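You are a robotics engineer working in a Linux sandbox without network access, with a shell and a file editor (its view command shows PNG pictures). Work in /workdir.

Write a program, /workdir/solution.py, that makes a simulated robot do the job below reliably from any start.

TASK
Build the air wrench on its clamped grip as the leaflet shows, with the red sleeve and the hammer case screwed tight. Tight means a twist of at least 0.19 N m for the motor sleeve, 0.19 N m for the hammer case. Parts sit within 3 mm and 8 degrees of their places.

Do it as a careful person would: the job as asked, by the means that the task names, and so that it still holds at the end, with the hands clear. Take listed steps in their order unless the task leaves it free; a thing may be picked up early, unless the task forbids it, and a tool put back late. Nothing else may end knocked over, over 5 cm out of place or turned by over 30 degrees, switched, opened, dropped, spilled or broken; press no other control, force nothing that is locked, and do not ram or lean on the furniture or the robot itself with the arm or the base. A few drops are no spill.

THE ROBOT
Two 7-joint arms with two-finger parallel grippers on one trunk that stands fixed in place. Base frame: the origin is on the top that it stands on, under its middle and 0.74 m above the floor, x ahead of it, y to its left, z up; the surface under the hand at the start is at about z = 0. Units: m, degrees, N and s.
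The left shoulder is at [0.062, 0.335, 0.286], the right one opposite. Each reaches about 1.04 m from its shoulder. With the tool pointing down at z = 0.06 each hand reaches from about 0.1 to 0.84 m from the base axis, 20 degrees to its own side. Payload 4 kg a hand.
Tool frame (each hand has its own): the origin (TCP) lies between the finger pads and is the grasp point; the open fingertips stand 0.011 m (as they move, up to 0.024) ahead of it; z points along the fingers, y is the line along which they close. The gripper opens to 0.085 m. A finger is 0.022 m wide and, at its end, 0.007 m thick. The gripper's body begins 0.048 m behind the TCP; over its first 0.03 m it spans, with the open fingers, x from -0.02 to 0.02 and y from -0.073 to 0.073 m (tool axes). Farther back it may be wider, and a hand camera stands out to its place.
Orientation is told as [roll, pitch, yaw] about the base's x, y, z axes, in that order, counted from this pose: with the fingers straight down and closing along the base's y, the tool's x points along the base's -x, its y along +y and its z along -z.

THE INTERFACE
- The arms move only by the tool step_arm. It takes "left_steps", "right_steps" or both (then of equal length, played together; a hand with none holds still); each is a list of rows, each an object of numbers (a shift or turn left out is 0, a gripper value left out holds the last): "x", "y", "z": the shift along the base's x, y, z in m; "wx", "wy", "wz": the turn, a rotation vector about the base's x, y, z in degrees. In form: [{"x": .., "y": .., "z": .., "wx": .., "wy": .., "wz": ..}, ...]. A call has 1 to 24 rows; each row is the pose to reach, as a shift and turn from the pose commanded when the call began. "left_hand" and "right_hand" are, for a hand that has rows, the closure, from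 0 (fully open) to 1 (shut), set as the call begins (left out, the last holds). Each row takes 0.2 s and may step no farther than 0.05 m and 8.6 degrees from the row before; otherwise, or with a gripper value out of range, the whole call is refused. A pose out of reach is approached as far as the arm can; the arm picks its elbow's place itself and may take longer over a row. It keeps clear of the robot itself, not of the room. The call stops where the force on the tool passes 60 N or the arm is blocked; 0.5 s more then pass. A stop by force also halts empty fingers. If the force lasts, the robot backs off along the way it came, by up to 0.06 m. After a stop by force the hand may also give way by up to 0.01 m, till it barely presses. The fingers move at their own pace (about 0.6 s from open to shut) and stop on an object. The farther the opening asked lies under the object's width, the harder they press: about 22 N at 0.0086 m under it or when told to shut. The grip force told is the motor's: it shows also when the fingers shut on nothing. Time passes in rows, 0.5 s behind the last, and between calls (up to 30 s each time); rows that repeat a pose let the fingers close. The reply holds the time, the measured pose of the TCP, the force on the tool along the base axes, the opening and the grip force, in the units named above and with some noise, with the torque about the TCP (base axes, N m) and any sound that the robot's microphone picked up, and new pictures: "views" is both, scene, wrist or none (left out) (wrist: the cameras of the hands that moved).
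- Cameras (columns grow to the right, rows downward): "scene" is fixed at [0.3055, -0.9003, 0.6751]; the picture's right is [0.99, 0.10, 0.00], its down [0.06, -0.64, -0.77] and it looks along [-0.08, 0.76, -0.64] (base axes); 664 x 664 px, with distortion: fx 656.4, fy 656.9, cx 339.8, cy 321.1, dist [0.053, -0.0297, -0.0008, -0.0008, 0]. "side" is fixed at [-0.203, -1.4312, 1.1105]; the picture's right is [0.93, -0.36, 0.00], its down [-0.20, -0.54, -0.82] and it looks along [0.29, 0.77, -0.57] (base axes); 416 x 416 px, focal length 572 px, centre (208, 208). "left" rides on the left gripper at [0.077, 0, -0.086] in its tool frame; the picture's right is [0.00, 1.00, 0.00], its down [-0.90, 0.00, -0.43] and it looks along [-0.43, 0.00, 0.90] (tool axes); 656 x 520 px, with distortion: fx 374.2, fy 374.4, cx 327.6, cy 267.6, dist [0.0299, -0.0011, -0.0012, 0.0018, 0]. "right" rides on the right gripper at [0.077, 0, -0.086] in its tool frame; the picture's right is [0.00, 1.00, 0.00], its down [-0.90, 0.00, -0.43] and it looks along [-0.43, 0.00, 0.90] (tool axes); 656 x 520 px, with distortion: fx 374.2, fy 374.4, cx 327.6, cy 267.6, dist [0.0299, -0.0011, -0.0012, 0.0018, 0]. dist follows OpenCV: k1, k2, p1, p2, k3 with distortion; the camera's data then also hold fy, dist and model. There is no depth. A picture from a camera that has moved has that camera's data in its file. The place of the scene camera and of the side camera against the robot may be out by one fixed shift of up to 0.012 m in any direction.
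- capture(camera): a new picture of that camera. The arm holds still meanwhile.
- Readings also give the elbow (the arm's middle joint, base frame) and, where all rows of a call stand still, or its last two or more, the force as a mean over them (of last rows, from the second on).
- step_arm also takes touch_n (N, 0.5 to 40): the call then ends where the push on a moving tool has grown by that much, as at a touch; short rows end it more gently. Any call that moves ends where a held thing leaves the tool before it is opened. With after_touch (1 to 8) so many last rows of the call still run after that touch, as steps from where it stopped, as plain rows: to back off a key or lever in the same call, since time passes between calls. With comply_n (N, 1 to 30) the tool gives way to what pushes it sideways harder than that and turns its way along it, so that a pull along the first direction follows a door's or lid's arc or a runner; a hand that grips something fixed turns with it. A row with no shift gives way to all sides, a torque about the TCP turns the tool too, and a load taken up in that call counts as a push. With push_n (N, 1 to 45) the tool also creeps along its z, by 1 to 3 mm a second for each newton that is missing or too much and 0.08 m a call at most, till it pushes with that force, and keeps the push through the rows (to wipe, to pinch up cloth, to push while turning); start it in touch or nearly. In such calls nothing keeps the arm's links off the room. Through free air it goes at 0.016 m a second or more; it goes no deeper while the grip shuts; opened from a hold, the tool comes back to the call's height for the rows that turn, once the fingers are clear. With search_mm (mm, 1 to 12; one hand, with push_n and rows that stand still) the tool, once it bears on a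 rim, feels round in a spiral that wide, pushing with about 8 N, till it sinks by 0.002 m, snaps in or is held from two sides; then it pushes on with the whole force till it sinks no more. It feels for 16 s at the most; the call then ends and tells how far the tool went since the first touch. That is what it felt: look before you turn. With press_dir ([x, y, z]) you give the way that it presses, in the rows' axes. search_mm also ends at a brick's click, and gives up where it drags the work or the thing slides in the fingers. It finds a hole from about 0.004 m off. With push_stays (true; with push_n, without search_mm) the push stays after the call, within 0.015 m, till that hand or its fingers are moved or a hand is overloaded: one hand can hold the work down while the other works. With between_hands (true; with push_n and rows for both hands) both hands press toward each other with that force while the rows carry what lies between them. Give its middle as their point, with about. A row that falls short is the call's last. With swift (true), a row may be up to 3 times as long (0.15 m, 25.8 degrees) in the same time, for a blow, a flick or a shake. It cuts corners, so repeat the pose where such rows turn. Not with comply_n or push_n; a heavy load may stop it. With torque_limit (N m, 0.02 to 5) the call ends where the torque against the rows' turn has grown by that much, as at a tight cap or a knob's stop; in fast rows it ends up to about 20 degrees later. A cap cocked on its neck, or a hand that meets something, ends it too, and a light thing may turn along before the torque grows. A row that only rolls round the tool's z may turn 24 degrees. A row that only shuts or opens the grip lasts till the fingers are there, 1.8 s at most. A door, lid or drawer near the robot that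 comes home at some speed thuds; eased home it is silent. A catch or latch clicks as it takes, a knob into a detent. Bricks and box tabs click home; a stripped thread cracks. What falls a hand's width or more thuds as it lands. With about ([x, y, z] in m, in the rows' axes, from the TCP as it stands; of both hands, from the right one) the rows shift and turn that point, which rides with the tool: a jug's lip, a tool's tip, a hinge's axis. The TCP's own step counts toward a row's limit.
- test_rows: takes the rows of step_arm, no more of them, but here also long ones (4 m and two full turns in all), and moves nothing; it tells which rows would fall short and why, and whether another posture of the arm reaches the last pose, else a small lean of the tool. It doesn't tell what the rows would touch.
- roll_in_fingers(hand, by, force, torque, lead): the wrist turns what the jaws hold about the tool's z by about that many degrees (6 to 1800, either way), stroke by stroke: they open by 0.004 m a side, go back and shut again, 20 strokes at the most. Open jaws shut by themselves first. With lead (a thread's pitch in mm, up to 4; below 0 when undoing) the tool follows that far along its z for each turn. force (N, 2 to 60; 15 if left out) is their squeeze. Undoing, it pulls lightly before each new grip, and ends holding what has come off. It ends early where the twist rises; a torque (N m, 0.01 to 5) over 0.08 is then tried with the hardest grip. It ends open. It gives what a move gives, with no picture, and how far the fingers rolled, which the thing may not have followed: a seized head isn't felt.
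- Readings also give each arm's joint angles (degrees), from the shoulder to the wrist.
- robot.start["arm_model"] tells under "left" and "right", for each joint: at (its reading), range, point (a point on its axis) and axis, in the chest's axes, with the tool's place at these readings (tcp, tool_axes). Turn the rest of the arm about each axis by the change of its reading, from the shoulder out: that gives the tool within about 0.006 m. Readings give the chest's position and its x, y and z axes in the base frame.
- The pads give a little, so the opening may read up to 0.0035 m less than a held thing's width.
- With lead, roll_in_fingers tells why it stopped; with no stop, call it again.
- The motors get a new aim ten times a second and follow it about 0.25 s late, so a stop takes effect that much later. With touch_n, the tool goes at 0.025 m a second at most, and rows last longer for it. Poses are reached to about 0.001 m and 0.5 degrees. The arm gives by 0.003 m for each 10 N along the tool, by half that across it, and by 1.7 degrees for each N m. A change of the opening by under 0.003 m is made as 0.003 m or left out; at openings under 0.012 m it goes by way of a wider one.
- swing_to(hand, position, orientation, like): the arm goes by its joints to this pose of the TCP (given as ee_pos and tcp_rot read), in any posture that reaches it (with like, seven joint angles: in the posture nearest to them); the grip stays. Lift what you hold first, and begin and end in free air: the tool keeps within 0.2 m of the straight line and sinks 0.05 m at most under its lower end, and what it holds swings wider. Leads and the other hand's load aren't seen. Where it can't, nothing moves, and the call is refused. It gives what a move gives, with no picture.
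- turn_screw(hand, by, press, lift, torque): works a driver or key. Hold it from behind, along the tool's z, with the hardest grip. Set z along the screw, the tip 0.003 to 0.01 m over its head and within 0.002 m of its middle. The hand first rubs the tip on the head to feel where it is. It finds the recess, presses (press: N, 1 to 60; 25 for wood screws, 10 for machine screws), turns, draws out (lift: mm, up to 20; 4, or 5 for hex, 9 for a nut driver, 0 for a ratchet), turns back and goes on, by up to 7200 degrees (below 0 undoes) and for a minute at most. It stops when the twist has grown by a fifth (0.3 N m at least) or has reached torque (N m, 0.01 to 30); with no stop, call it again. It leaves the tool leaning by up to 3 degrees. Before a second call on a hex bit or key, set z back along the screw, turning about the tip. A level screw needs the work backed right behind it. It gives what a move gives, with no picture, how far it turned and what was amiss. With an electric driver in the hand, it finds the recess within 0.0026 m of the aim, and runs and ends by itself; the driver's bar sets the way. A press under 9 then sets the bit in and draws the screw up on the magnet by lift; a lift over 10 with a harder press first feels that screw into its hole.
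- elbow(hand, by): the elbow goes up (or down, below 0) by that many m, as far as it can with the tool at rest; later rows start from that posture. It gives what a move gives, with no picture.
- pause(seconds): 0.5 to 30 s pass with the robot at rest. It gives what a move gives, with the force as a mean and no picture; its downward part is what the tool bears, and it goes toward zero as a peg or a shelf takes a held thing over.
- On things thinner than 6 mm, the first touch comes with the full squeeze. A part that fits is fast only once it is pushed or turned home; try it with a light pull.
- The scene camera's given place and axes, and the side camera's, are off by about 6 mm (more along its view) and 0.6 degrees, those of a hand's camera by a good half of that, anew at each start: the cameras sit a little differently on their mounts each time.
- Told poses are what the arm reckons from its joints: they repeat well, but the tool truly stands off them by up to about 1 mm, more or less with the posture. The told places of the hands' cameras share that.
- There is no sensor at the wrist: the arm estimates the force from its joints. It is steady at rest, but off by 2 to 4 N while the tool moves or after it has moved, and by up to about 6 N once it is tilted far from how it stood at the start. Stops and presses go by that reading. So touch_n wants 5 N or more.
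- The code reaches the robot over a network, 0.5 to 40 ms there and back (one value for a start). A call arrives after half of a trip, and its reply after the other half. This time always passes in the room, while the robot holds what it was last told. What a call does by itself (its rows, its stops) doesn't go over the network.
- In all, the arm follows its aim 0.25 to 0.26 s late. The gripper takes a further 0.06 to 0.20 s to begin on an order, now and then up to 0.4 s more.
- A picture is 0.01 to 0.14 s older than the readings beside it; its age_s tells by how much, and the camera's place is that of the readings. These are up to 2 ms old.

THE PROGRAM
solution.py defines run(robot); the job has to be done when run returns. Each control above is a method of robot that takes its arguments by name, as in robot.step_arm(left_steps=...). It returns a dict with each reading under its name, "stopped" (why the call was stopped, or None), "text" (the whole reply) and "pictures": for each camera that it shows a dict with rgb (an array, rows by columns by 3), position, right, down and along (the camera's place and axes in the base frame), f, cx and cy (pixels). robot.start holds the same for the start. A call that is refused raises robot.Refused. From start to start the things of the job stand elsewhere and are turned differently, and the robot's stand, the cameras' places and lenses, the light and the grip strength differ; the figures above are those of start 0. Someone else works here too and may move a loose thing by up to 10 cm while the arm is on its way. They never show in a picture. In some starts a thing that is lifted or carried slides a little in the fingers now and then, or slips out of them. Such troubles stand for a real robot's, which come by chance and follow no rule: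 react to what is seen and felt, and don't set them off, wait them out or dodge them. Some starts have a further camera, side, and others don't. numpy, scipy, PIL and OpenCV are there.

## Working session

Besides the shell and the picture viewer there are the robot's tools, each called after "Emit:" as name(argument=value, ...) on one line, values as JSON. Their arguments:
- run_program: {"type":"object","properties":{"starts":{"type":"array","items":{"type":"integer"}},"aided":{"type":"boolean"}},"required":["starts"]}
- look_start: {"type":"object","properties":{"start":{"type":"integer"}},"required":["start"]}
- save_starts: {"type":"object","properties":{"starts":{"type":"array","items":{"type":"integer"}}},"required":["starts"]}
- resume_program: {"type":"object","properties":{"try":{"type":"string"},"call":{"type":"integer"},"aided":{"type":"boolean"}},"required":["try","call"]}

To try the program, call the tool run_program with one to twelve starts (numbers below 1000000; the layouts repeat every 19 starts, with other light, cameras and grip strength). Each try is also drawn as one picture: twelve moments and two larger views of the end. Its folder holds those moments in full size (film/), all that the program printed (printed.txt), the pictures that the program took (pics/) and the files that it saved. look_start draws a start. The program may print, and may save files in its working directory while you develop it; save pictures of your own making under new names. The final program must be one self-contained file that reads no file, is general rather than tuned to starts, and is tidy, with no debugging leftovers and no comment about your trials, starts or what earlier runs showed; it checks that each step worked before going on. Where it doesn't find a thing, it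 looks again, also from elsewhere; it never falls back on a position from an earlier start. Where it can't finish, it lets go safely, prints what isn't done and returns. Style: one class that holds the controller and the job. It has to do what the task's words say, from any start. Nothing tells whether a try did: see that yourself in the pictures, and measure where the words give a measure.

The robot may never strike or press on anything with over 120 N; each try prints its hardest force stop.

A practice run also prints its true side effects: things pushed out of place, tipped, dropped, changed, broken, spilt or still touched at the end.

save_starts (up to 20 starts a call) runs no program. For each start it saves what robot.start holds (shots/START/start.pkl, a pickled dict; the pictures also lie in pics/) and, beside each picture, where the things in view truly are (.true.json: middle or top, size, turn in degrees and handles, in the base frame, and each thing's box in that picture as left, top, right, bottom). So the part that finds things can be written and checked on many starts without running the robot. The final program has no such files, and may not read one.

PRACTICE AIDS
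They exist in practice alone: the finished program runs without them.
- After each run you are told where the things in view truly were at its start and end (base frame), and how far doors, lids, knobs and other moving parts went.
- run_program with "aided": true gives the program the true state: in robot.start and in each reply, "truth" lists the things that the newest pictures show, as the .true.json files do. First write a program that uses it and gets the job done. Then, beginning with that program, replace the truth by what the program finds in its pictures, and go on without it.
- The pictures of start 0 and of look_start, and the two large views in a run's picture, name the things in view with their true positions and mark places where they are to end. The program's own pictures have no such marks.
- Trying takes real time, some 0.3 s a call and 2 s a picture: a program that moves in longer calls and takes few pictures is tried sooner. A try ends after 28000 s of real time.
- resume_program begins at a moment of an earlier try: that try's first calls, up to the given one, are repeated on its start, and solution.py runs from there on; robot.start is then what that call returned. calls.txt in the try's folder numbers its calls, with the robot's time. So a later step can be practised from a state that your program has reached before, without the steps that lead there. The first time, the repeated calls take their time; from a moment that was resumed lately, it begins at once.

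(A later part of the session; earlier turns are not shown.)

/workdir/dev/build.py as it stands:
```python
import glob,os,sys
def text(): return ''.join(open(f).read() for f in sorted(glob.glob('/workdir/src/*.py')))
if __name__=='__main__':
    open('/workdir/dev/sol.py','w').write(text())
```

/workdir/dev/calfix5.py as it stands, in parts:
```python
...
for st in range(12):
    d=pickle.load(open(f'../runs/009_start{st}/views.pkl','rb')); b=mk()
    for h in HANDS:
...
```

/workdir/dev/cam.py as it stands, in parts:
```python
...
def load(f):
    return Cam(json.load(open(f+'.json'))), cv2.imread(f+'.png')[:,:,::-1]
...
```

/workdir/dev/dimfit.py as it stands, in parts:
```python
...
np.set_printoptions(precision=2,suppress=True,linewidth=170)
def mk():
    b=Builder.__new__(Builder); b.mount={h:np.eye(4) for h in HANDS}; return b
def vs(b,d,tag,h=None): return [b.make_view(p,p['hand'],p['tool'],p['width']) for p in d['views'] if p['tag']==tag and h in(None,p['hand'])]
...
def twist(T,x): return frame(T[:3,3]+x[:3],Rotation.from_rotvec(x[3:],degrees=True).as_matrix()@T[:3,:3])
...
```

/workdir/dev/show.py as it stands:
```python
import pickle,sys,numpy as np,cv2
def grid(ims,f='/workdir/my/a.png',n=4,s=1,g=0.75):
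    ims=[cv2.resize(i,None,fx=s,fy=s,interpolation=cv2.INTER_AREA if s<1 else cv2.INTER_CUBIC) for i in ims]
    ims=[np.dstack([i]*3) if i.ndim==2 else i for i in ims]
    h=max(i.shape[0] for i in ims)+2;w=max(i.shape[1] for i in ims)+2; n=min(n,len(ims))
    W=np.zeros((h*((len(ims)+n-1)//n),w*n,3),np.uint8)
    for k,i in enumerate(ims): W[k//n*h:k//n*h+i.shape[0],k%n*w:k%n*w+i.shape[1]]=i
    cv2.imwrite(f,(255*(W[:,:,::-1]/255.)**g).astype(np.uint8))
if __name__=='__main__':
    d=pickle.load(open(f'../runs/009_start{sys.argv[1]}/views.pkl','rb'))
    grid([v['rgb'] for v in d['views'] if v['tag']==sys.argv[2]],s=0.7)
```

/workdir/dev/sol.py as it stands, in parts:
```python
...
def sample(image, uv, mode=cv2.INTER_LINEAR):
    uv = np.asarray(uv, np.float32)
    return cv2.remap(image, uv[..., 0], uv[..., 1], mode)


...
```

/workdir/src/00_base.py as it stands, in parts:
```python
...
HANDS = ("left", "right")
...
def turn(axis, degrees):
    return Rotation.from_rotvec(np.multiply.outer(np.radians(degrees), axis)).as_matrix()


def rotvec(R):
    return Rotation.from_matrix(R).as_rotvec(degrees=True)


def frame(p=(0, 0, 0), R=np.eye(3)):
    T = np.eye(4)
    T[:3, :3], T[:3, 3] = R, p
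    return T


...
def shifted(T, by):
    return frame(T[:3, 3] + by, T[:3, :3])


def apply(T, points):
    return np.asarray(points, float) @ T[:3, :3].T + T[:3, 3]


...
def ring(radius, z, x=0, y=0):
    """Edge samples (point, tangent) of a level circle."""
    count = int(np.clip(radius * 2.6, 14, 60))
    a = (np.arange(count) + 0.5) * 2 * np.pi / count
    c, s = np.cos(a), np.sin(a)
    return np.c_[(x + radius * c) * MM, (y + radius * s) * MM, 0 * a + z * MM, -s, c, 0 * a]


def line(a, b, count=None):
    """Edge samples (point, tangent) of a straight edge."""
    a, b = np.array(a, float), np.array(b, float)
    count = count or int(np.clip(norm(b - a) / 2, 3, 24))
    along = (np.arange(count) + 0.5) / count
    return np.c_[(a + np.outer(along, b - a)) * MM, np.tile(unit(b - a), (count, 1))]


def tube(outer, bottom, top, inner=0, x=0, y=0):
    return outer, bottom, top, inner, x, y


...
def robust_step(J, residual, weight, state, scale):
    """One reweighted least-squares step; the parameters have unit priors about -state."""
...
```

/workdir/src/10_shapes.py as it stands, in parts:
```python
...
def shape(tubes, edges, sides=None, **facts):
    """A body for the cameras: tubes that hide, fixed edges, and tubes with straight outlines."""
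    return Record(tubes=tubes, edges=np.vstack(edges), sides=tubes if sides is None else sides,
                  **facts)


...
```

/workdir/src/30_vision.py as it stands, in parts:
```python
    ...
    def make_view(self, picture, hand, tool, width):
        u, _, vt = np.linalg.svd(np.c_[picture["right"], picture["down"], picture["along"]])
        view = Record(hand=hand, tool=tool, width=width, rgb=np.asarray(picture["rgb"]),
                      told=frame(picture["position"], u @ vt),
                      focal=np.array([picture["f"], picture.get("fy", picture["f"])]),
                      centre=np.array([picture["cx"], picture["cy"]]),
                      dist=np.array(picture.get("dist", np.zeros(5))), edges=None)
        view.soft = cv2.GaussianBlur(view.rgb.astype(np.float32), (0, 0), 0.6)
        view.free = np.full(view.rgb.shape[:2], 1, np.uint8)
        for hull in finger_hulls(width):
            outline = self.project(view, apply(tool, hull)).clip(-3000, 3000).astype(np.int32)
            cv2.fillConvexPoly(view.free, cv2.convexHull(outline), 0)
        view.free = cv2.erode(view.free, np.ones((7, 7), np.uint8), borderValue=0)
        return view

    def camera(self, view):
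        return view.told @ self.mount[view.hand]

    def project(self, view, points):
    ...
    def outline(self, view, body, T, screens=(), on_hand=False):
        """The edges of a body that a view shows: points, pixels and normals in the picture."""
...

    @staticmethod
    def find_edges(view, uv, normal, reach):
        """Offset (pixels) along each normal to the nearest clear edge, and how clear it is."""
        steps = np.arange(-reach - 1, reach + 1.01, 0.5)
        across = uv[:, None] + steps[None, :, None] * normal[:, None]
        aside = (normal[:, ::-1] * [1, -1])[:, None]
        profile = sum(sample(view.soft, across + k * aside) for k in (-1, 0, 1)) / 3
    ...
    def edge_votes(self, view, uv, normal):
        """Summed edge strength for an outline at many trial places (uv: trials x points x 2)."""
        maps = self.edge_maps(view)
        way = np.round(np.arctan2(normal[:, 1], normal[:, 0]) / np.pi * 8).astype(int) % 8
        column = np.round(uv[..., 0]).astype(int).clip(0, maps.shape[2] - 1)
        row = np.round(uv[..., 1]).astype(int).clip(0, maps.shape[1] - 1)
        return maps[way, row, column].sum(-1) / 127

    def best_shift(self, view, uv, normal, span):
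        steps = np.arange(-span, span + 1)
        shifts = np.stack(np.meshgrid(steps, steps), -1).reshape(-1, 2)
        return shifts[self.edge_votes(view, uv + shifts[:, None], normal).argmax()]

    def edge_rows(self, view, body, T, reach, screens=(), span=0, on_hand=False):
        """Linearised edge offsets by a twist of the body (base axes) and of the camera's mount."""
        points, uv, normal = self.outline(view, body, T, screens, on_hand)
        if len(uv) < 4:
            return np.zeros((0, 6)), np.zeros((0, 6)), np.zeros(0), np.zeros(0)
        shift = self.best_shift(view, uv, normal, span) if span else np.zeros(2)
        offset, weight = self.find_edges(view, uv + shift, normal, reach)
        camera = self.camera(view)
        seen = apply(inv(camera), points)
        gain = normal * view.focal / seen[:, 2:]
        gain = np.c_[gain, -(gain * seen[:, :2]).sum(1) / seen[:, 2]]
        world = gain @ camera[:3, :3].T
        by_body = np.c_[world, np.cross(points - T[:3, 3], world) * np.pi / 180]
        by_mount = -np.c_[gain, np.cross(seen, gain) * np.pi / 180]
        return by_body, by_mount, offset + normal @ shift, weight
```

View /workdir/my/a.png

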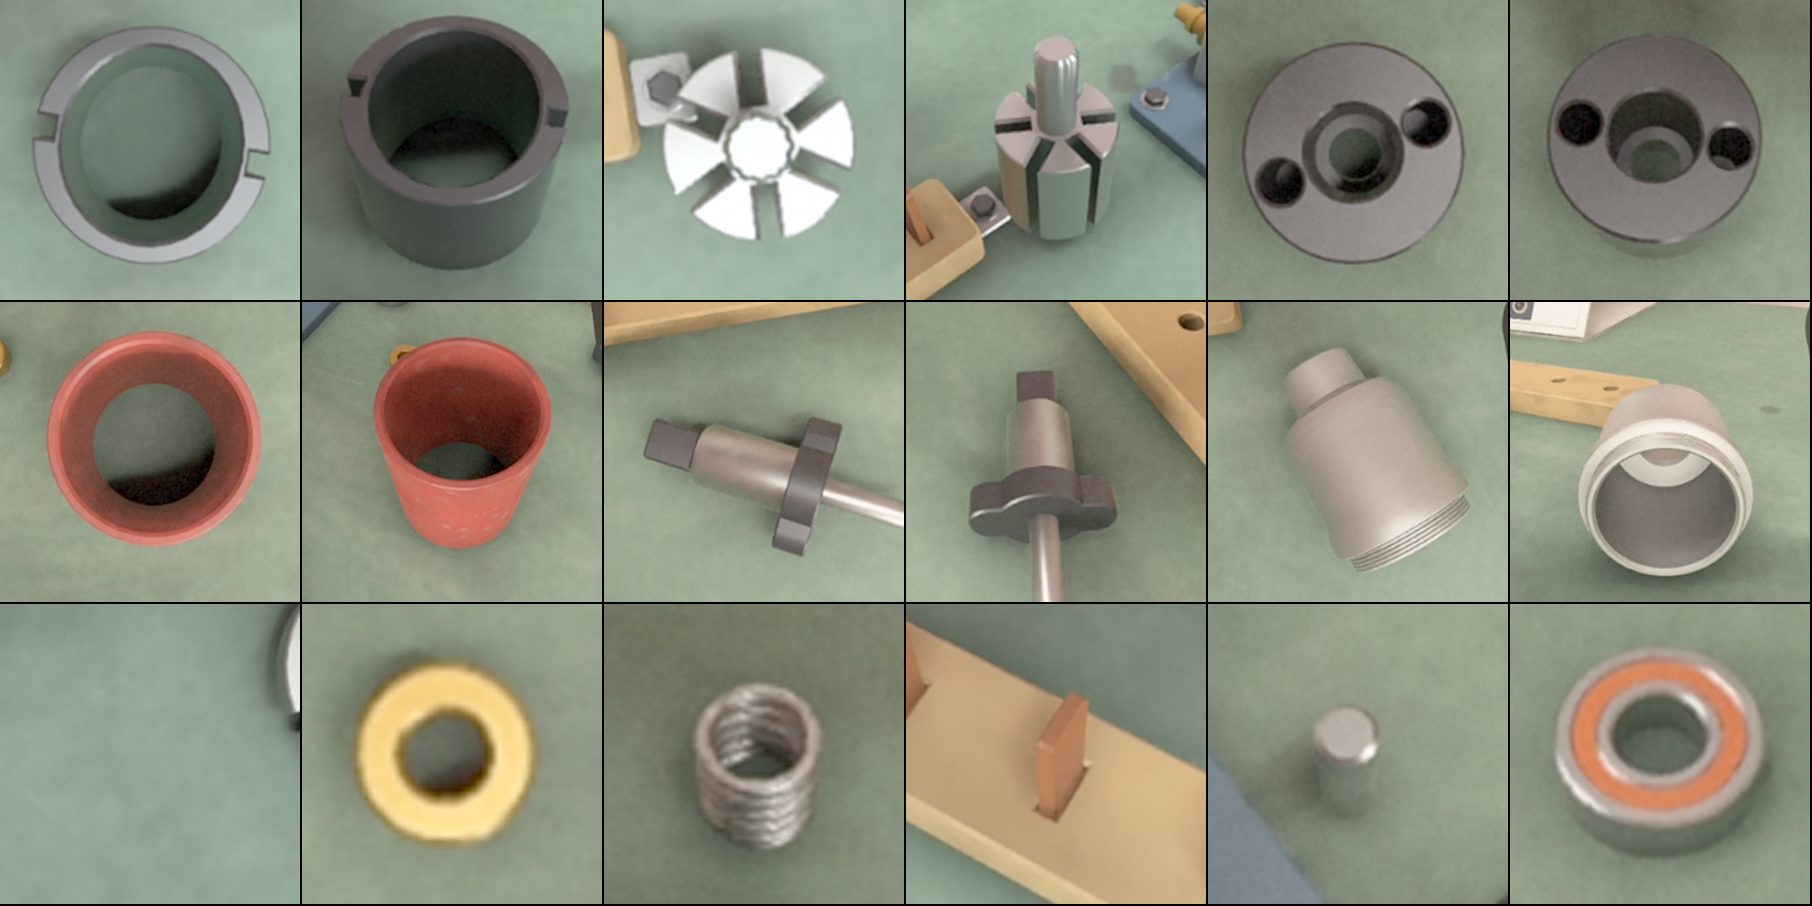

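```bash
cd /workdir/dev; cat >> ../src/10_shapes.py <<'E'
def grip_shape():
    """The clamped grip: x along the handle, z from the bench."""
    tubes = [tube(29.9, 0, 32), tube(25.3, 0, 36), tube(25.3, 36, 40.5, 15.4)]
    tubes += [tube(2, 40, 100, 0, 0, y) for y in (-24, 24)]
    tubes += [tube(17, 0, 33, 0, x) for x in range(42, 150, 12)]
    tubes += [tube(10, 0, 38, 0, 96, y) for y in (-23, -8, 8, 23)]
    edges = [ring(29.9, 32.1), ring(25.33, 40.5), ring(15.38, 40.5), line((-40, -35, 6), (-40, 35, 6))]
    for side in (-1, 1):
        edges += [ring(5.2, 8, -32, 37 * side), ring(5.2, 8, 136, 37 * side), ring(6.1, 39.6, 96, 23 * side),
                  line((-35, 45.8 * side, 6), (125, 45.8 * side, 6))]
    return shape(tubes, edges, [tube(1.94, 42, 93, 0, 0, y) for y in (-24, 24)])


def pad_shape():
    """The light side faces of the open finger pads, in the tool frame."""
    edges = []
    for side in (-1, 1):
        edges += [line((11, y * side, -24), (11, y * side, 7)) for y in (44.35, 49.45)]
        edges += [line((11, 45 * side, z), (11, 49 * side, z), 8) for z in (-25.86, 8.4)]
    return shape([], edges)


GRIP, PADS = grip_shape(), pad_shape()


E
cat >> ../src/00_base.py <<'E'
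def twisted(T, twist):
    """The pose moved by a shift and a turn about its own origin, both in base axes."""
    return frame(T[:3, 3] + twist[:3],
                 Rotation.from_rotvec(twist[3:6], degrees=True).as_matrix() @ T[:3, :3])


E
cat >> ../src/30_vision.py <<'E'
    def fit_mount(self, hand, views, grip):
        """Fits the camera's mount to its own finger pads and to the grip seen at several rolls."""
        spread = np.r_[0.01, 0.01, 0.003, 0.2, 0.2, 5, [0.004] * 3, [0.5] * 3, [0.0003] * 3 * len(views)]
        state = np.zeros(len(spread))
        for reach, span in ((3, 25), (3, 10), (3, 4), (3, 0), (2, 0), (2, 0), (1.5, 0), (1.5, 0)):
            blocks = []
            for k, view in enumerate(views):
                own = slice(12 + 3 * k, 15 + 3 * k)
                by_body, by_mount, offset, weight = self.edge_rows(
                    view, GRIP, shifted(grip, (state * spread)[own]), reach, span=span)
                J = np.zeros((len(offset), len(state)))
                J[:, :6], J[:, 6:12], J[:, own] = by_body, by_mount, by_body[:, :3]
                blocks.append((J, offset, weight * 0.1))
                _, by_mount, offset, weight = self.edge_rows(
                    view, PADS, view.tool, reach, span=min(span, 16), on_hand=True)
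                J = np.zeros((len(offset), len(state)))
                J[:, 6:12] = by_mount
                blocks.append((J, offset, weight * 0.1))
            J, offset, weight = (np.concatenate(column) for column in zip(*blocks))
            step = robust_step(J * spread, offset, weight, state, 0.3 * reach + 0.5 * span)
            state += step
            grip = twisted(grip, (step * spread)[:6])
            self.mount[hand] = self.mount[hand] @ twisted(np.eye(4), (step * spread)[6:12])
        return grip, np.median(abs(offset[weight > 0.03]))

    def fit(self, body, T, views, spread, reaches=(3, 2, 2, 1.5, 1.5), axes=np.eye(3), screens=()):
        """Moves a body till its edges lie on those of the pictures; spread bounds the six freedoms."""
        basis = np.kron(np.eye(2), axes) * spread
        state = np.zeros(6)
        for reach in reaches:
            rows = [self.edge_rows(view, body, T, reach, screens) for view in views]
            J, _, offset, weight = (np.concatenate(column) for column in zip(*rows))
            step = robust_step(J @ basis, offset, weight, state, 0.3 * reach)
            state += step
            T = twisted(T, basis @ step)
        match = weight * np.exp(-(offset - J @ basis @ step) ** 2)
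        return T, match.sum() / (len(match) + 3)

    def align(self, body, T, views, span, step, turns=(0,), screens=(), axes=(X, Y)):
        """Tries the body on a grid of shifts and turns about its z; the best place and its score."""
        steps = np.arange(-round(span / step), round(span / step) + 1) * step
        shifts = np.stack(np.meshgrid(steps, steps), -1).reshape(-1, 2) @ np.array(axes)
        best = (-1.0, T)
        for degrees in turns:
            trial = twisted(T, np.r_[0, 0, 0, np.cross(*axes) * degrees])
            votes, count = np.zeros(len(shifts)), 10
            for view in views:
                points, uv, normal = self.outline(view, body, trial, screens)
                if len(uv):
                    middle = points.mean(0)
                    moved = self.project(view, middle + shifts) - self.project(view, middle)
                    votes += self.edge_votes(view, uv + moved[:, None], normal)
                    count += len(uv)
            if votes.max() / count > best[0]:
                best = votes.max() / count, shifted(trial, shifts[votes.argmax()])
        return best[1], best[0]

E
python3 build.py; cat > calall.py <<'E'
from dimfit import *
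res={}
for st in range(12):
    d=pickle.load(open(f'../runs/009_start{st}/views.pkl','rb')); b=mk(); G={}
    for h in HANDS:
        V=vs(b,d,'cal',h); T=frame(d['F']+[0.003,0,0],turn(Z,9))
        G[h],m=b.fit_mount(h,V[1:4],T); T=G[h]
        o=np.array([apply(b.fit(GRIP,T,[v],[.003,.003,0,0,0,1])[0],[0,0,.04])[:2]-apply(T,[0,0,.04])[:2] for v in V])*1e3
        v=V[1]; A,B,r,w=b.edge_rows(v,PADS,v.tool,1.5,on_hand=True); p=robust_step(A[:,:3]@v.tool[:3,:3]*.003,r,w,np.zeros(3),.5)*3
        if st<7: print(st,h[0],T[:3,3]*1e3,rotvec(T[:3,:3]),'%.2f'%m,norm(o,axis=1),'pad',p)
    res[st]=(b.mount,G)
pickle.dump(res,open('mounts.pkl','wb'))
E
python3 calall.py
```

```text
0 l [ 302.98 -125.48    0.79] [-0.    0.01  8.87] 0.22 [0.11 0.09 0.13 0.1  0.17 0.38] pad [-0.34 -0.26  0.33]
0 r [ 302.26 -123.37   -1.81] [-0.04  0.02  8.61] 0.29 [0.17 0.07 0.2  0.31 0.42 1.08] pad [-0.29  0.31  0.21]
1 l [ 302.97 -124.01   -0.27] [-0.01 -0.03  8.85] 0.25 [0.5  0.1  0.11 0.02 0.44 1.08] pad [-0.05  0.13  0.2 ]
1 r [ 301.85 -125.24    2.79] [-0.02 -0.02  8.29] 0.32 [0.27 0.38 0.16 0.14 0.6  1.78] pad [-0.33 -0.12 -0.09]
2 l [251.28  24.59  -6.69] [-0.04  0.05  8.53] 0.24 [0.4  0.12 0.16 0.12 0.24 0.26] pad [-0.27  0.2   0.13]
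2 r [253.22  26.18   2.21] [ 0.05 -0.05  9.03] 0.29 [0.29 0.19 0.24 0.05 0.42 1.32] pad [-0.15  0.03  0.25]
3 l [252.48  24.09  -1.56] [-0.03  0.03  8.32] 0.55 [1.1  0.2  0.28 0.36 0.66 1.67] pad [ 0.24  0.17 -0.15]
3 r [252.74  26.29  -2.08] [-0.01  0.11  8.61] 0.28 [0.81 0.13 0.14 0.05 0.27 2.42] pad [ 0.43  0.11 -0.22]
4 l [252.79 -74.51   2.31] [-0.04  0.02  8.9 ] 0.39 [0.94 0.18 0.08 0.55 0.53 2.25] pad [ 0.03  0.17 -0.09]
4 r [251.47 -75.73   2.5 ] [-0.02  0.02  9.  ] 0.43 [0.78 0.18 0.19 0.29 0.59 0.97] pad [ 0.76 -0.67 -0.63]
5 l [202.23 -23.61   0.83] [-0.08  0.07  9.06] 0.27 [0.91 0.21 0.18 0.24 0.46 1.3 ] pad [-0.11  0.14  0.16]
5 r [201.16 -25.47  -1.24] [-0.03  0.04  8.88] 0.29 [0.61 0.16 0.18 0.15 0.16 0.82] pad [-0.18  0.05 -0.21]
6 l [ 302.91 -125.48    1.44] [ 0.04 -0.06  8.86] 0.23 [0.44 0.18 0.14 0.06 0.58 0.2 ] pad [ 0.26 -0.13 -0.47]
6 r [ 303.7  -122.67    0.17] [ 0.06 -0.07  8.93] 0.26 [1.08 0.1  0.05 0.12 0.06 0.09] pad [-0.29 -0.23  0.26]
```

```bash
cd /workdir/dev; python3 - <<'E'
s=open('../src/30_vision.py').read()
old=s[s.index("        for reach, span in ((3, 25)"):s.index("    def fit(self")]
new='''        rounds = [(reach, span, 0.0) for reach, span in ((3, 18), (3, 6), (3, 3), (2, 0), (2, 0))]
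        rounds += [(reach, span, 0.2) for reach, span in ((3, 22), (3, 5), (3, 0), (2, 0), (2, 0),
                                                          (1.5, 0), (1.5, 0), (1.5, 0))]
        for reach, span, trust in rounds:
            blocks = []
            for k, view in enumerate(views):
                _, by_mount, offset, weight = self.edge_rows(
                    view, PADS, view.tool, reach, span=0 if trust else span, on_hand=True)
                J = np.zeros((len(offset), len(state)))
                J[:, 6:12] = by_mount
                blocks.append((J, offset, weight))
                if trust:
                    own = slice(12 + 3 * k, 15 + 3 * k)
                    by_body, by_mount, offset, weight = self.edge_rows(
                        view, GRIP, shifted(grip, (state * spread)[own]), reach, span=span)
                    J = np.zeros((len(offset), len(state)))
                    J[:, :6], J[:, 6:12], J[:, own] = by_body, by_mount, by_body[:, :3]
                    blocks.append((J, offset, weight * trust))
            J, offset, weight = (np.concatenate(column) for column in zip(*blocks))
            step = robust_step(J * spread, offset, weight, state, 0.3 * reach + 0.5 * span)
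            state += step
            grip = twisted(grip, (step * spread)[:6])
            self.mount[hand] = self.mount[hand] @ twisted(np.eye(4), (step * spread)[6:12])
        return grip, np.median(abs(offset[weight > 0.05]))

'''
s=s.replace(old,new).replace("[0.0003] * 3 * len","[0.0001] * 3 * len")
open('../src/30_vision.py','w').write(s)
E
python3 build.py; python3 calall.py
```

```text
0 l [ 302.98 -125.49    0.06] [0.01 0.02 8.79] 0.25 [0.1  0.11 0.12 0.08 0.23 0.8 ] pad [-0.78 -0.56  0.72]
0 r [ 302.29 -123.38   -0.97] [-0.07  0.    8.38] 0.40 [0.92 0.23 0.15 0.33 0.8  0.7 ] pad [-0.22  0.23  0.2 ]
1 l [ 302.99 -124.01   -0.33] [-0.01 -0.04  8.87] 0.25 [0.6  0.09 0.1  0.04 0.42 1.08] pad [-0.06  0.12  0.21]
1 r [ 301.85 -125.28    6.62] [ 0.03 -0.01  8.07] 0.35 [0.25 0.43 0.17 0.12 0.86 0.2 ] pad [-0.01 -0.03  0.36]
2 l [251.3   24.65  -5.38] [-0.03 -0.09  8.58] 0.52 [2.03 0.29 0.3  0.32 0.49 0.76] pad [-0.03  0.01  0.01]
2 r [253.16  26.14   1.58] [ 0.1  -0.05  8.15] 0.31 [0.34 0.03 0.2  0.09 1.32 0.92] pad [-0.02 -0.07  0.  ]
3 l [252.53  23.99  -0.47] [-0.03 -0.06  8.66] 0.61 [1.47 0.34 0.51 0.55 0.66 0.56] pad [-0.02  0.11  0.12]
3 r [252.71  26.3   -4.96] [-0.03  0.16  8.75] 0.29 [0.78 0.11 0.14 0.06 0.08 0.94] pad [ 0.   -0.13 -0.01]
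4 l [252.75 -74.55   2.46] [-0.04  0.04  8.96] 0.39 [1.21 0.11 0.03 0.56 0.56 2.33] pad [ 0.2   0.16 -0.27]
4 r [251.46 -75.77   2.83] [-0.05  0.02  9.  ] 0.43 [1.13 0.1  0.12 0.22 0.54 1.08] pad [ 0.72 -0.53 -0.6 ]
5 l [202.22 -23.64   0.77] [-0.13  0.1   9.08] 0.30 [0.93 0.18 0.18 0.25 0.5  1.34] pad [-0.14  0.16  0.28]
5 r [201.16 -25.48  -0.34] [-0.06  0.03  8.92] 0.29 [0.61 0.15 0.15 0.17 0.15 0.23] pad [-0.12  0.07  0.12]
6 l [ 302.94 -125.52    2.2 ] [-0.06 -0.1   9.06] 0.41 [2.1  0.14 0.25 0.26 0.99 0.47] pad [ 0.15 -0.17 -0.04]
6 r [ 303.73 -122.61    1.43] [-0.21  0.03  8.77] 0.40 [1.18 0.36 0.12 0.15 0.48 1.15] pad [ 0.69  0.55 -0.79]
```

```bash
cd /workdir/dev; python3 - <<'E'
s=open('../src/10_shapes.py').read()
old=s[s.index("def pad_shape"):s.index("GRIP, PADS")]
new='''def pad_shape(side):
    """The light side face of an open finger pad, in the tool frame."""
    return shape([], [line((11, y * side, -24), (11, y * side, 7)) for y in (44.35, 49.45)]
                 + [line((11, 44.8 * side, z), (11, 49 * side, z), 12) for z in (-25.86, 8.4)])


'''
s=s.replace(old,new).replace("GRIP, PADS = grip_shape(), pad_shape()","GRIP, PADS = grip_shape(), (pad_shape(-1), pad_shape(1))")
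open('../src/10_shapes.py','w').write(s)
s=open('../src/30_vision.py').read()
old=s[s.index("                _, by_mount, offset, weight = self.edge_rows(\n                    view, PADS"):s.index("                if trust:")]
new='''                for pad in PADS:
                    _, by_mount, offset, weight = self.edge_rows(
                        view, pad, view.tool, reach, span=0 if trust else span, on_hand=True)
                    J = np.zeros((len(offset), len(state)))
                    J[:, 6:12] = by_mount
                    blocks.append((J, offset, weight))
'''
s=s.replace(old,new).replace("((3, 18), (3, 6), (3, 3), (2, 0), (2, 0))","((3, 40), (3, 10), (3, 4), (2, 0), (2, 0))")
open('../src/30_vision.py','w').write(s)
s=open('calall.py').read()
s=s.replace("A,B,r,w=b.edge_rows(v,PADS,v.tool,1.5,on_hand=True)","A,B,r,w=(np.concatenate(c) for c in zip(*[b.edge_rows(v,p,v.tool,1.5,on_hand=True) for p in PADS]))").replace("'pad',p","'pad',p,np.mean(abs(r)<.4).round(2)").replace("if st<7","if 1")
open('calall.py','w').write(s)
E
python3 build.py; python3 calall.py
```

```text
0 l [ 302.98 -125.49    0.05] [0.01 0.02 8.8 ] 0.26 [0.1  0.11 0.13 0.08 0.21 0.81] pad [-0.86 -0.62  0.81] 0.54
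0 r [ 302.32 -123.37    2.61] [-0.08  0.01  8.83] 0.39 [0.81 0.2  0.11 0.36 0.46 1.9 ] pad [ 0.79  0.91 -0.64] 0.24
1 l [ 302.98 -124.01   -0.34] [-0.01 -0.04  8.85] 0.26 [0.61 0.09 0.1  0.05 0.41 1.07] pad [-0.07  0.12  0.21] 0.57
1 r [ 301.88 -125.26    0.31] [0.  0.  8.3] 0.36 [0.18 0.47 0.14 0.07 0.66 0.41] pad [ 0.02 -0.02  0.21] 0.5
2 l [251.3  24.6   0.7] [-0.04  0.04  8.57] 0.33 [0.79 0.1  0.15 0.12 0.21 0.86] pad [-0.05 -0.02  0.2 ] 0.64
2 r [253.26  26.18   2.66] [ 0.05 -0.08  9.14] 0.32 [0.64 0.13 0.2  0.03 0.28 1.47] pad [ 0.02 -0.06 -0.16] 0.54
3 l [252.41  24.18   0.07] [-0.05  0.1   9.05] 0.26 [1.1  0.04 0.08 0.03 0.09 0.84] pad [-0.36 -0.25  0.44] 0.55
3 r [252.75  26.3    0.78] [-0.08  0.11  8.67] 0.33 [1.64 0.14 0.14 0.18 0.06 0.56] pad [-0.12  0.14 -0.01] 0.53
4 l [252.76 -74.55   2.52] [-0.04  0.05  9.01] 0.39 [1.24 0.1  0.03 0.55 0.55 2.35] pad [ 0.23  0.19 -0.32] 0.42
4 r [251.47 -75.76   2.88] [-0.05  0.02  8.99] 0.43 [1.21 0.07 0.08 0.19 0.5  1.08] pad [ 0.68 -0.51 -0.57] 0.46
5 l [202.21 -23.64   0.88] [-0.13  0.1   8.99] 0.30 [0.88 0.2  0.16 0.27 0.39 1.3 ] pad [-0.07  0.11  0.12] 0.6
5 r [201.17 -25.49  -0.37] [-0.06  0.02  8.92] 0.29 [0.62 0.15 0.15 0.17 0.16 0.24] pad [-0.11  0.07  0.05] 0.69
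6 l [ 302.95 -125.47   -0.73] [ 0.06 -0.11  8.94] 0.26 [0.8  0.07 0.07 0.06 0.65 1.31] pad [-0.32 -0.47  0.44] 0.29
6 r [ 303.66 -122.66   -0.75] [ 0.05 -0.06  8.56] 0.31 [1.62 0.16 0.01 0.1  0.35 0.59] pad [-0.    0.08  0.01] 0.57
7 l [251.18  26.58   2.58] [0.08 0.   8.96] 0.40 [1.7  0.15 0.02 0.3  0.66 0.81] pad [ 0.65  0.48 -0.56] 0.51
7 r [251.86  23.76   0.83] [ 0.02 -0.05  9.69] 0.30 [0.24 0.15 0.26 0.04 0.86 0.89] pad [-0.11 -0.02  0.15] 0.6
8 l [253.7  -22.69  -0.68] [ 0.02 -0.07  9.17] 0.34 [0.44 0.25 0.18 0.41 0.32 1.26] pad [-0.32  0.32  0.38] 0.43
8 r [251.51 -25.39   0.13] [ 0.04 -0.02  8.91] 0.38 [0.45 0.05 0.11 0.07 0.57 0.49] pad [-0.06  0.02  0.07] 0.5
9 l [251.74  24.93   0.06] [-0.1   0.02  9.07] 0.34 [0.6  0.19 0.16 0.17 0.38 0.95] pad [ 0.09  0.3  -0.06] 0.21
9 r [253.95  24.68   0.47] [-0.03 -0.08  7.06] 0.35 [0.5  0.23 0.08 0.13 1.82 0.77] pad [ 0.07 -0.01 -0.2 ] 0.56
10 l [252.5   26.     1.77] [-0.08 -0.04  8.66] 0.29 [0.62 0.13 0.22 0.05 0.17 0.27] pad [-0.02 -0.01 -0.15] 0.63
10 r [252.02  24.39   2.93] [-0.03  0.05  8.8 ] 0.43 [1.14 0.18 0.08 0.04 0.42 1.48] pad [ 0.28 -0.4  -0.47] 0.31
11 l [253.4   24.8    0.54] [-0.05 -0.02  9.02] 0.28 [0.85 0.22 0.06 0.17 0.23 0.38] pad [-0.13 -0.09  0.24] 0.56
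11 r [252.02  26.37   2.82] [-0.01  0.04  8.92] 0.35 [0.95 0.12 0.22 0.1  0.61 1.13] pad [ 0.33 -0.03 -0.71] 0.38
```

```bash
cd /workdir/dev; python3 - <<'E'
s=open('../src/10_shapes.py').read()
old=s[s.index("def pad_shape"):s.index("GRIP, PADS")]
new='''def pad_shape(side):
    """The light side face of an open finger pad, with spots that are light and dark, in the tool frame."""
    edges = [line((11, y * side, -24), (11, y * side, 7)) for y in (44.35, 49.45)]
    edges += [line((11, 44.8 * side, z), (11, 49 * side, z), 12) for z in (-25.86, 8.4)]

    def spots(ys, top, end):
        sides = [line((11, y * side, -24), (11, y * side, top)) for y in ys]
        return np.vstack(sides + [line((11, 45 * side, end), (11, 49 * side, end), 8)])[:, :3]

    return shape([], edges, light=spots((45, 48.8), 6, -25.2), dark=spots((43.7, 50.2), -2, -26.6))


'''
s=s.replace(old,new)
open('../src/10_shapes.py','w').write(s)
s=open('../src/30_vision.py').read()
old=s[s.index("    def best_shift"):s.index("        camera = self.camera(view)\n        seen")]
new='''    def best_shift(self, view, body, T, span):
        """The shift in the picture (pixels) that lays a body's outline or light face best."""
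        steps = np.arange(-span, span + 1)
        shifts = np.stack(np.meshgrid(steps, steps), -1).reshape(-1, 1, 2)
        if hasattr(body, "light"):
            level = np.log(view.soft.mean(2) + 5)
            light, dark = (sample(level, self.project(view, apply(T, spots)) + shifts)
                           for spots in (body.light, body.dark))
            votes = light.mean(1) - dark.mean(1) - light.std(1)
        else:
            _, uv, normal = self.outline(view, body, T)
            votes = self.edge_votes(view, uv + shifts, normal)
        return shifts[votes.argmax(), 0]

    def edge_rows(self, view, body, T, reach, screens=(), span=0, on_hand=False):
        """Linearised edge offsets by a twist of the body (base axes) and of the camera's mount."""
        points, uv, normal = self.outline(view, body, T, screens, on_hand)
        if len(uv) < 4:
            return np.zeros((0, 6)), np.zeros((0, 6)), np.zeros(0), np.zeros(0)
        shift = self.best_shift(view, body, T, span) if span else np.zeros(2)
        offset, weight = self.find_edges(view, uv + shift, normal, reach)
'''
s=s.replace(old,new).replace("((3, 40), (3, 10), (3, 4), (2, 0), (2, 0))","((3, 50), (2, 10), (2, 4), (2, 0), (2, 0))")
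open('../src/30_vision.py','w').write(s)
E
python3 build.py; python3 calall.py
```

```text
0 l [ 302.98 -125.49    0.05] [0.01 0.02 8.79] 0.26 [0.1  0.11 0.12 0.08 0.22 0.8 ] pad [-0.86 -0.61  0.8 ] 0.54
0 r [ 302.32 -123.36    2.61] [-0.08  0.    8.83] 0.39 [0.82 0.2  0.1  0.36 0.45 1.9 ] pad [ 0.79  0.91 -0.64] 0.24
1 l [ 302.99 -124.02   -0.32] [-0.01 -0.04  8.85] 0.26 [0.61 0.09 0.1  0.04 0.41 1.06] pad [-0.07  0.12  0.22] 0.56
1 r [ 301.88 -125.26    0.31] [0.  0.  8.3] 0.36 [0.18 0.47 0.14 0.08 0.65 0.4 ] pad [ 0.03 -0.03  0.23] 0.51
2 l [251.31  24.57   0.9 ] [-0.06  0.05  8.66] 0.33 [0.74 0.15 0.17 0.12 0.16 0.67] pad [-0.06 -0.01  0.04] 0.76
2 r [253.26  26.18   2.66] [ 0.05 -0.08  9.13] 0.33 [0.64 0.13 0.2  0.03 0.28 1.47] pad [ 0.02 -0.06 -0.19] 0.54
3 l [252.41  24.18   0.08] [-0.05  0.1   9.06] 0.26 [1.1  0.04 0.08 0.03 0.08 0.83] pad [-0.31 -0.2   0.37] 0.59
3 r [252.75  26.3    0.78] [-0.07  0.1   8.66] 0.33 [1.64 0.14 0.14 0.19 0.06 0.55] pad [-0.13  0.14 -0.01] 0.53
4 l [252.76 -74.54   2.53] [-0.04  0.04  9.03] 0.39 [1.24 0.11 0.03 0.54 0.55 2.33] pad [ 0.25  0.2  -0.34] 0.44
4 r [251.47 -75.76   2.88] [-0.05  0.02  8.99] 0.43 [1.21 0.08 0.08 0.19 0.5  1.08] pad [ 0.68 -0.51 -0.57] 0.47
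5 l [202.21 -23.64   0.88] [-0.13  0.1   8.99] 0.29 [0.88 0.2  0.16 0.27 0.39 1.3 ] pad [-0.06  0.1   0.11] 0.59
5 r [201.17 -25.49  -0.36] [-0.06  0.02  8.92] 0.30 [0.62 0.15 0.14 0.17 0.16 0.23] pad [-0.12  0.07 -0.04] 0.69
6 l [ 302.95 -125.48   -0.72] [ 0.06 -0.11  8.94] 0.26 [0.8  0.07 0.06 0.06 0.65 1.31] pad [-0.32 -0.47  0.44] 0.28
6 r [ 303.66 -122.66   -0.75] [ 0.05 -0.06  8.57] 0.31 [1.62 0.16 0.01 0.11 0.35 0.58] pad [-0.02  0.09  0.05] 0.57
7 l [251.17  26.56   2.48] [ 0.07 -0.01  8.79] 0.39 [1.82 0.1  0.06 0.28 0.76 0.71] pad [-0.2  -0.13  0.47] 0.34
7 r [251.85  23.76   0.82] [ 0.02 -0.04  9.68] 0.30 [0.23 0.16 0.26 0.04 0.86 0.89] pad [-0.11 -0.02  0.15] 0.6
8 l [253.7  -22.69  -0.68] [ 0.02 -0.07  9.16] 0.34 [0.43 0.25 0.18 0.42 0.32 1.26] pad [-0.32  0.32  0.38] 0.43
8 r [251.51 -25.38   0.13] [ 0.05 -0.02  8.91] 0.38 [0.45 0.05 0.11 0.07 0.58 0.5 ] pad [-0.05  0.02  0.09] 0.48
9 l [251.74  24.93   0.07] [-0.1   0.02  9.06] 0.33 [0.6  0.19 0.16 0.17 0.36 0.95] pad [ 0.09  0.3  -0.05] 0.23
9 r [254.04  24.78   1.79] [-0.04 -0.1   8.25] 0.30 [0.63 0.07 0.07 0.1  0.95 0.76] pad [ 0.02  0.04 -0.17] 0.6
10 l [252.5   26.     1.77] [-0.08 -0.04  8.65] 0.29 [0.63 0.14 0.22 0.05 0.18 0.27] pad [-0.02 -0.02 -0.15] 0.63
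10 r [252.02  24.39   2.94] [-0.03  0.05  8.79] 0.42 [1.13 0.19 0.09 0.03 0.43 1.5 ] pad [ 0.29 -0.4  -0.47] 0.31
11 l [253.4   24.8    0.54] [-0.05 -0.02  9.03] 0.28 [0.85 0.22 0.06 0.17 0.24 0.37] pad [-0.11 -0.09  0.26] 0.56
11 r [252.02  26.37   2.79] [-0.01  0.04  8.95] 0.35 [0.94 0.11 0.22 0.1  0.62 1.11] pad [ 0.38 -0.13 -0.76] 0.4
```

```bash
cd /workdir/dev; cat > t2.py <<'E'
from dimfit import *
np.set_printoptions(precision=3)
for st in (0,1,9):
  d=pickle.load(open(f'../runs/009_start{st}/views.pkl','rb')); b=mk()
  for h in HANDS:
    V=vs(b,d,'cal',h)+vs(b,d,'survey',h); M=[inv(v.tool)@v.told for v in V]
    x=np.array([np.r_[m[:3,3]*1e3,rotvec(m[:3,:3]@M[0][:3,:3].T)] for m in M]); print(st,h,x.mean(0),x.std(0),M[0][:3,2])
print({k:v for k,v in d['views'][0].items() if k!='rgb'}); print(x)
E
python3 t2.py
```

```text
0 left [ 77.244   0.331 -86.077   0.044   0.022   0.018] [0.763 0.82  0.249 0.029 0.031 0.031] [-0.43   0.001  0.903]
0 right [ 76.509  -0.509 -85.723   0.048  -0.02    0.016] [0.772 0.982 0.182 0.03  0.021 0.027] [-0.43   0.001  0.903]
1 left [ 76.995  -0.386 -86.176   0.091   0.117  -0.051] [0.435 0.612 0.236 0.058 0.067 0.032] [-0.432  0.001  0.902]
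1 right [ 76.51    0.319 -85.966   0.111   0.027  -0.049] [0.621 0.639 0.161 0.058 0.059 0.044] [-0.43   0.001  0.903]
9 left [ 76.186   0.042 -86.142  -0.063   0.107  -0.031] [1.05  0.586 0.203 0.048 0.057 0.031] [-0.431 -0.001  0.902]
9 right [ 77.483   0.171 -85.809   0.077   0.129  -0.023] [1.08  0.828 0.388 0.056 0.06  0.036] [-0.432  0.001  0.902]
{'position': array([0.488, 0.26 , 0.4  ]), 'right': array([-0.001, -1.   , -0.001]), 'down': array([-0.989,  0.   ,  0.145]), 'along': array([-0.145,  0.001, -0.989]), 'f': 374.2, 'cx': 327.6, 'cy': 267.6, 'fy': 374.4, 'dist': array([ 0.03 , -0.001, -0.001,  0.002,  0.   ]), 'model': 'radial', 'age_s': 0.025, 'hand': 'left', 'tag': 'survey', 'tool': array([[ 0.956,  0.001,  0.294,  0.442],
       [-0.   , -1.   ,  0.002,  0.26 ],
       [ 0.294, -0.002, -0.956,  0.295],
       [ 0.   ,  0.   ,  0.   ,  1.   ]]), 'width': 0.0851, 'q': array([ 17.6,   0.8,   4.4, 110.7,   4.9,  52. , -15.7])}
[[ 75.64   -0.597 -85.935   0.      0.      0.   ]
 [ 75.288  -0.592 -86.031   0.045   0.059  -0.044]
 [ 76.962   1.524 -85.802  -0.023   0.167   0.019]
 [ 78.277  -0.717 -85.626   0.143   0.087  -0.006]
 [ 78.364  -0.504 -85.926   0.153   0.131  -0.036]
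 [ 77.791  -0.726 -86.695   0.102   0.124  -0.1  ]
 [ 78.089   0.951 -85.089   0.107   0.176  -0.016]
 [ 78.071   0.962 -85.586   0.099   0.197   0.015]
 [ 78.248   0.722 -85.793   0.108   0.179  -0.064]
 [ 78.098   0.688 -85.605   0.036   0.166  -0.003]]
```

```bash
cd /workdir/dev; cat > t2.py <<'E'
from dimfit import *
np.set_printoptions(precision=2)
a=math.radians(25.5); N=frame([.077,0,-.086],np.c_[[0,1,0],[-math.cos(a),0,-math.sin(a)],[-math.sin(a),0,math.cos(a)]])
res=pickle.load(open('mounts.pkl','rb'))
for st in (0,1,6,8,9):
  d=pickle.load(open(f'../runs/009_start{st}/views.pkl','rb')); b=mk()
  for h in HANDS:
    V=vs(b,d,'cal',h)+vs(b,d,'survey',h)
    x=np.array([np.r_[(v.told[:3,3]-(v.tool@N)[:3,3])*1e3,rotvec(v.told[:3,:3]@(v.tool@N)[:3,:3].T)] for v in V]); print(st,h[0],x[1:4].mean(0),x[1:4].std(0),res[st][1][h][:3,3]*1e3,res[st][1][h][:3,3]*1e3-x[1:4,:3].mean(0))
print(x); print(repr(d['views'][0]['position'].tolist()),d['views'][0]['right'].tolist())
E
python3 t2.py; python3 -c "
import pickle
d=pickle.load(open('/workdir/shots/3/start.pkl','rb')); print(d['left_ee_pos'],d['left_tcp_rot'],d['left_joint angles'],d['left_gripper_width'])"
```

```text
0 l [ 0.92 -0.64 -0.02 -0.01 -0.03  0.06] [0.03 0.24 0.13 0.02 0.04 0.04] [ 302.98 -125.49    0.05] [ 302.06 -124.85    0.08]
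0 r [-0.19  1.41 -0.3   0.02  0.02  0.05] [0.33 0.1  0.14 0.01 0.01 0.02] [ 302.32 -123.36    2.61] [ 302.51 -124.77    2.91]
1 l [ 0.11  0.77  0.12  0.05 -0.08 -0.03] [0.07 0.27 0.13 0.02 0.01 0.03] [ 302.99 -124.02   -0.32] [ 302.88 -124.78   -0.44]
1 r [-1.   -0.37 -0.16  0.04 -0.08 -0.04] [0.23 0.24 0.1  0.01 0.04 0.02] [ 301.88 -125.26    0.31] [ 302.88 -124.89    0.46]
6 l [ 0.44 -1.36  0.02  0.11 -0.02 -0.07] [0.07 0.03 0.12 0.02 0.03 0.02] [ 302.95 -125.48   -0.72] [ 302.51 -124.11   -0.74]
6 r [ 0.76  1.04 -0.12  0.11 -0.03 -0.08] [0.21 0.31 0.25 0.05 0.05 0.02] [ 303.66 -122.66   -0.75] [ 302.9  -123.69   -0.62]
8 l [ 0.39  1.14  0.13  0.05 -0.02  0.03] [0.17 0.26 0.21 0.04 0.01 0.04] [253.7  -22.69  -0.68] [253.31 -23.83  -0.82]
8 r [-1.13 -0.59 -0.25  0.03 -0.    0.  ] [0.11 0.08 0.11 0.   0.03 0.02] [251.51 -25.38   0.13] [252.64 -24.8    0.39]
9 l [-1.3  -0.35  0.15  0.02 -0.06 -0.  ] [0.06 0.17 0.08 0.03 0.03 0.03] [251.74  24.93   0.07] [253.04  25.28  -0.08]
9 r [ 1.45 -0.67 -0.18  0.03 -0.07  0.01] [0.12 0.15 0.16 0.02 0.03 0.03] [254.04  24.78   1.79] [252.59  25.45   1.96]
[[ 1.27 -0.77 -0.07  0.04 -0.09 -0.  ]
 [ 1.62 -0.82  0.03  0.   -0.02  0.04]
 [ 1.33 -0.74 -0.2   0.04 -0.11 -0.02]
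 [ 1.39 -0.46 -0.37  0.06 -0.07  0.  ]
 [ 1.29 -0.67 -0.07  0.03 -0.11  0.04]
 [ 1.23 -0.28  0.21  0.03 -0.1   0.06]
 [ 1.31 -0.95 -0.55  0.05 -0.09  0.03]
 [ 1.14 -0.96 -0.08  0.05 -0.11 -0.  ]
 [ 1.25 -0.72 -0.2   0.06 -0.1   0.06]
 [ 1.1  -0.68 -0.4  -0.02 -0.08  0.  ]]
[0.4884, 0.2595, 0.4001] [-0.0006, -1.0, -0.0012]
[0.4076, 0.4765, 0.3463] [0.0, 0.0, 0.0] [-9.1, 8.9, 16.7, 89.8, -2.6, 81.7, -154.0] 0.0852
```

```bash
cd /workdir/dev; python3 - <<'E'
s=open('../src/30_vision.py').read()
s=s.replace('''        u, _, vt = np.linalg.svd(np.c_[picture["right"], picture["down"], picture["along"]])
''','').replace('''                      told=frame(picture["position"], u @ vt),
''','').replace("return view.told @ self.mount","return view.tool @ self.mount")
s=s.replace("    def camera(self, view):",'''    @staticmethod
    def told_camera(picture):
        u, _, vt = np.linalg.svd(np.c_[picture["right"], picture["down"], picture["along"]])
        return frame(picture["position"], u @ vt)

    def camera(self, view):''')
open('../src/30_vision.py','w').write(s)
s=open('dimfit.py').read()
s=s.replace("b.mount={h:np.eye(4) for h in HANDS}","b.mount={h:N0.copy() for h in HANDS}").replace("def mk():","a_=math.radians(25.5); N0=frame([.077,0,-.086],np.c_[[0,1,0],[-math.cos(a_),0,-math.sin(a_)],[-math.sin(a_),0,math.cos(a_)]])\ndef mk():")
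open('dimfit.py','w').write(s)
E
python3 build.py; python3 calall.py
```

```text
0 l [ 301.97 -124.79    0.87] [-0.01  0.02  8.85] 0.20 [0.37 0.07 0.05 0.08 0.18 0.17] pad [0.   0.   0.01] 0.98
0 r [ 302.58 -124.88    0.75] [-0.03 -0.03  8.87] 0.20 [0.02 0.13 0.17 0.06 0.28 0.26] pad [ 0.01 -0.    0.01] 0.92
1 l [ 302.55 -124.95    0.65] [-0.08 -0.04  8.93] 0.20 [0.17 0.05 0.18 0.08 0.2  0.46] pad [ 0.01 -0.   -0.  ] 0.96
1 r [ 302.6  -125.01    0.32] [-0.03  0.02  8.81] 0.22 [0.37 0.21 0.06 0.08 0.44 0.21] pad [-0.01  0.01  0.02] 0.97
2 l [252.22  24.86   1.29] [-0.09  0.    8.92] 0.15 [0.18 0.04 0.08 0.04 0.14 0.35] pad [ 0.   -0.01 -0.  ] 1.0
2 r [252.27  26.31   1.32] [ 0.03 -0.07  9.1 ] 0.21 [0.13 0.03 0.05 0.11 0.34 0.59] pad [ 0.    0.03 -0.01] 0.97
3 l [252.4   24.97   0.88] [-0.08  0.02  8.96] 0.21 [0.47 0.14 0.07 0.1  0.2  0.1 ] pad [ 0.   -0.01 -0.02] 1.0
3 r [253.01  25.17   1.5 ] [-0.01  0.01  8.73] 0.28 [0.48 0.13 0.15 0.08 0.37 0.31] pad [0.   0.01 0.02] 0.98
4 l [253.44 -75.91   1.13] [-0.1   0.02  9.21] 0.21 [0.28 0.16 0.13 0.12 0.68 0.6 ] pad [ 0.01 -0.02 -0.01] 0.99
4 r [252.43 -74.64   1.02] [-0.02 -0.    8.99] 0.25 [0.16 0.06 0.07 0.05 0.22 0.29] pad [-0.01  0.01  0.01] 0.93
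5 l [201.92 -24.43   1.83] [-0.08  0.07  9.28] 0.23 [0.36 0.24 0.2  0.23 0.54 0.68] pad [-0.02  0.   -0.  ] 0.98
5 r [202.68 -24.66   0.9 ] [-0.01 -0.05  8.91] 0.25 [0.34 0.19 0.1  0.24 0.04 0.27] pad [-0.01  0.    0.02] 0.96
6 l [ 302.45 -124.48    0.73] [-0.02 -0.05  8.97] 0.18 [0.13 0.16 0.04 0.05 0.69 0.48] pad [ 0.01 -0.    0.01] 1.0
6 r [ 302.78 -124.13    1.06] [ 0.01 -0.06  8.89] 0.22 [0.23 0.04 0.2  0.05 0.35 0.78] pad [0.   0.02 0.  ] 0.9
7 l [252.07  25.27   0.77] [ 0.05 -0.05  8.91] 0.22 [0.43 0.17 0.12 0.39 0.35 0.57] pad [-0.01 -0.01  0.01] 0.95
7 r [251.78  24.81   0.96] [-0.03  0.01  9.04] 0.20 [0.13 0.01 0.13 0.05 0.36 0.72] pad [-0.   -0.01 -0.01] 0.96
8 l [253.19 -23.93   0.8 ] [ 0.02 -0.06  9.06] 0.23 [0.55 0.25 0.14 0.36 0.23 0.98] pad [-0.    0.03  0.01] 0.92
8 r [252.64 -24.92   0.86] [ 0.03 -0.    8.93] 0.31 [0.41 0.13 0.08 0.05 0.47 0.65] pad [ 0.02 -0.01  0.  ] 0.81
9 l [252.82  25.2    1.04] [-0.06 -0.07  9.01] 0.19 [0.48 0.01 0.12 0.07 0.42 0.44] pad [ 0.   -0.    0.01] 0.97
9 r [252.37  25.35   0.33] [-0.06 -0.06  8.96] 0.24 [0.24 0.22 0.2  0.22 0.29 0.23] pad [0.   0.   0.02] 0.87
10 l [252.7   24.97   0.94] [-0.07 -0.04  9.07] 0.17 [0.45 0.03 0.11 0.08 0.28 0.31] pad [-0.   -0.    0.02] 0.96
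10 r [252.43  25.59   1.04] [-0.02 -0.    8.87] 0.26 [0.26 0.11 0.13 0.06 0.37 0.24] pad [0.02 0.01 0.03] 0.84
11 l [252.25  25.43   1.08] [-0.01  0.08  8.98] 0.17 [0.29 0.1  0.08 0.08 0.16 0.49] pad [ 0.01  0.   -0.02] 1.0
11 r [252.52  24.82   1.25] [-0.05  0.04  9.02] 0.22 [0.22 0.07 0.1  0.01 0.47 0.33] pad [ 0.   -0.   -0.01] 0.98
```

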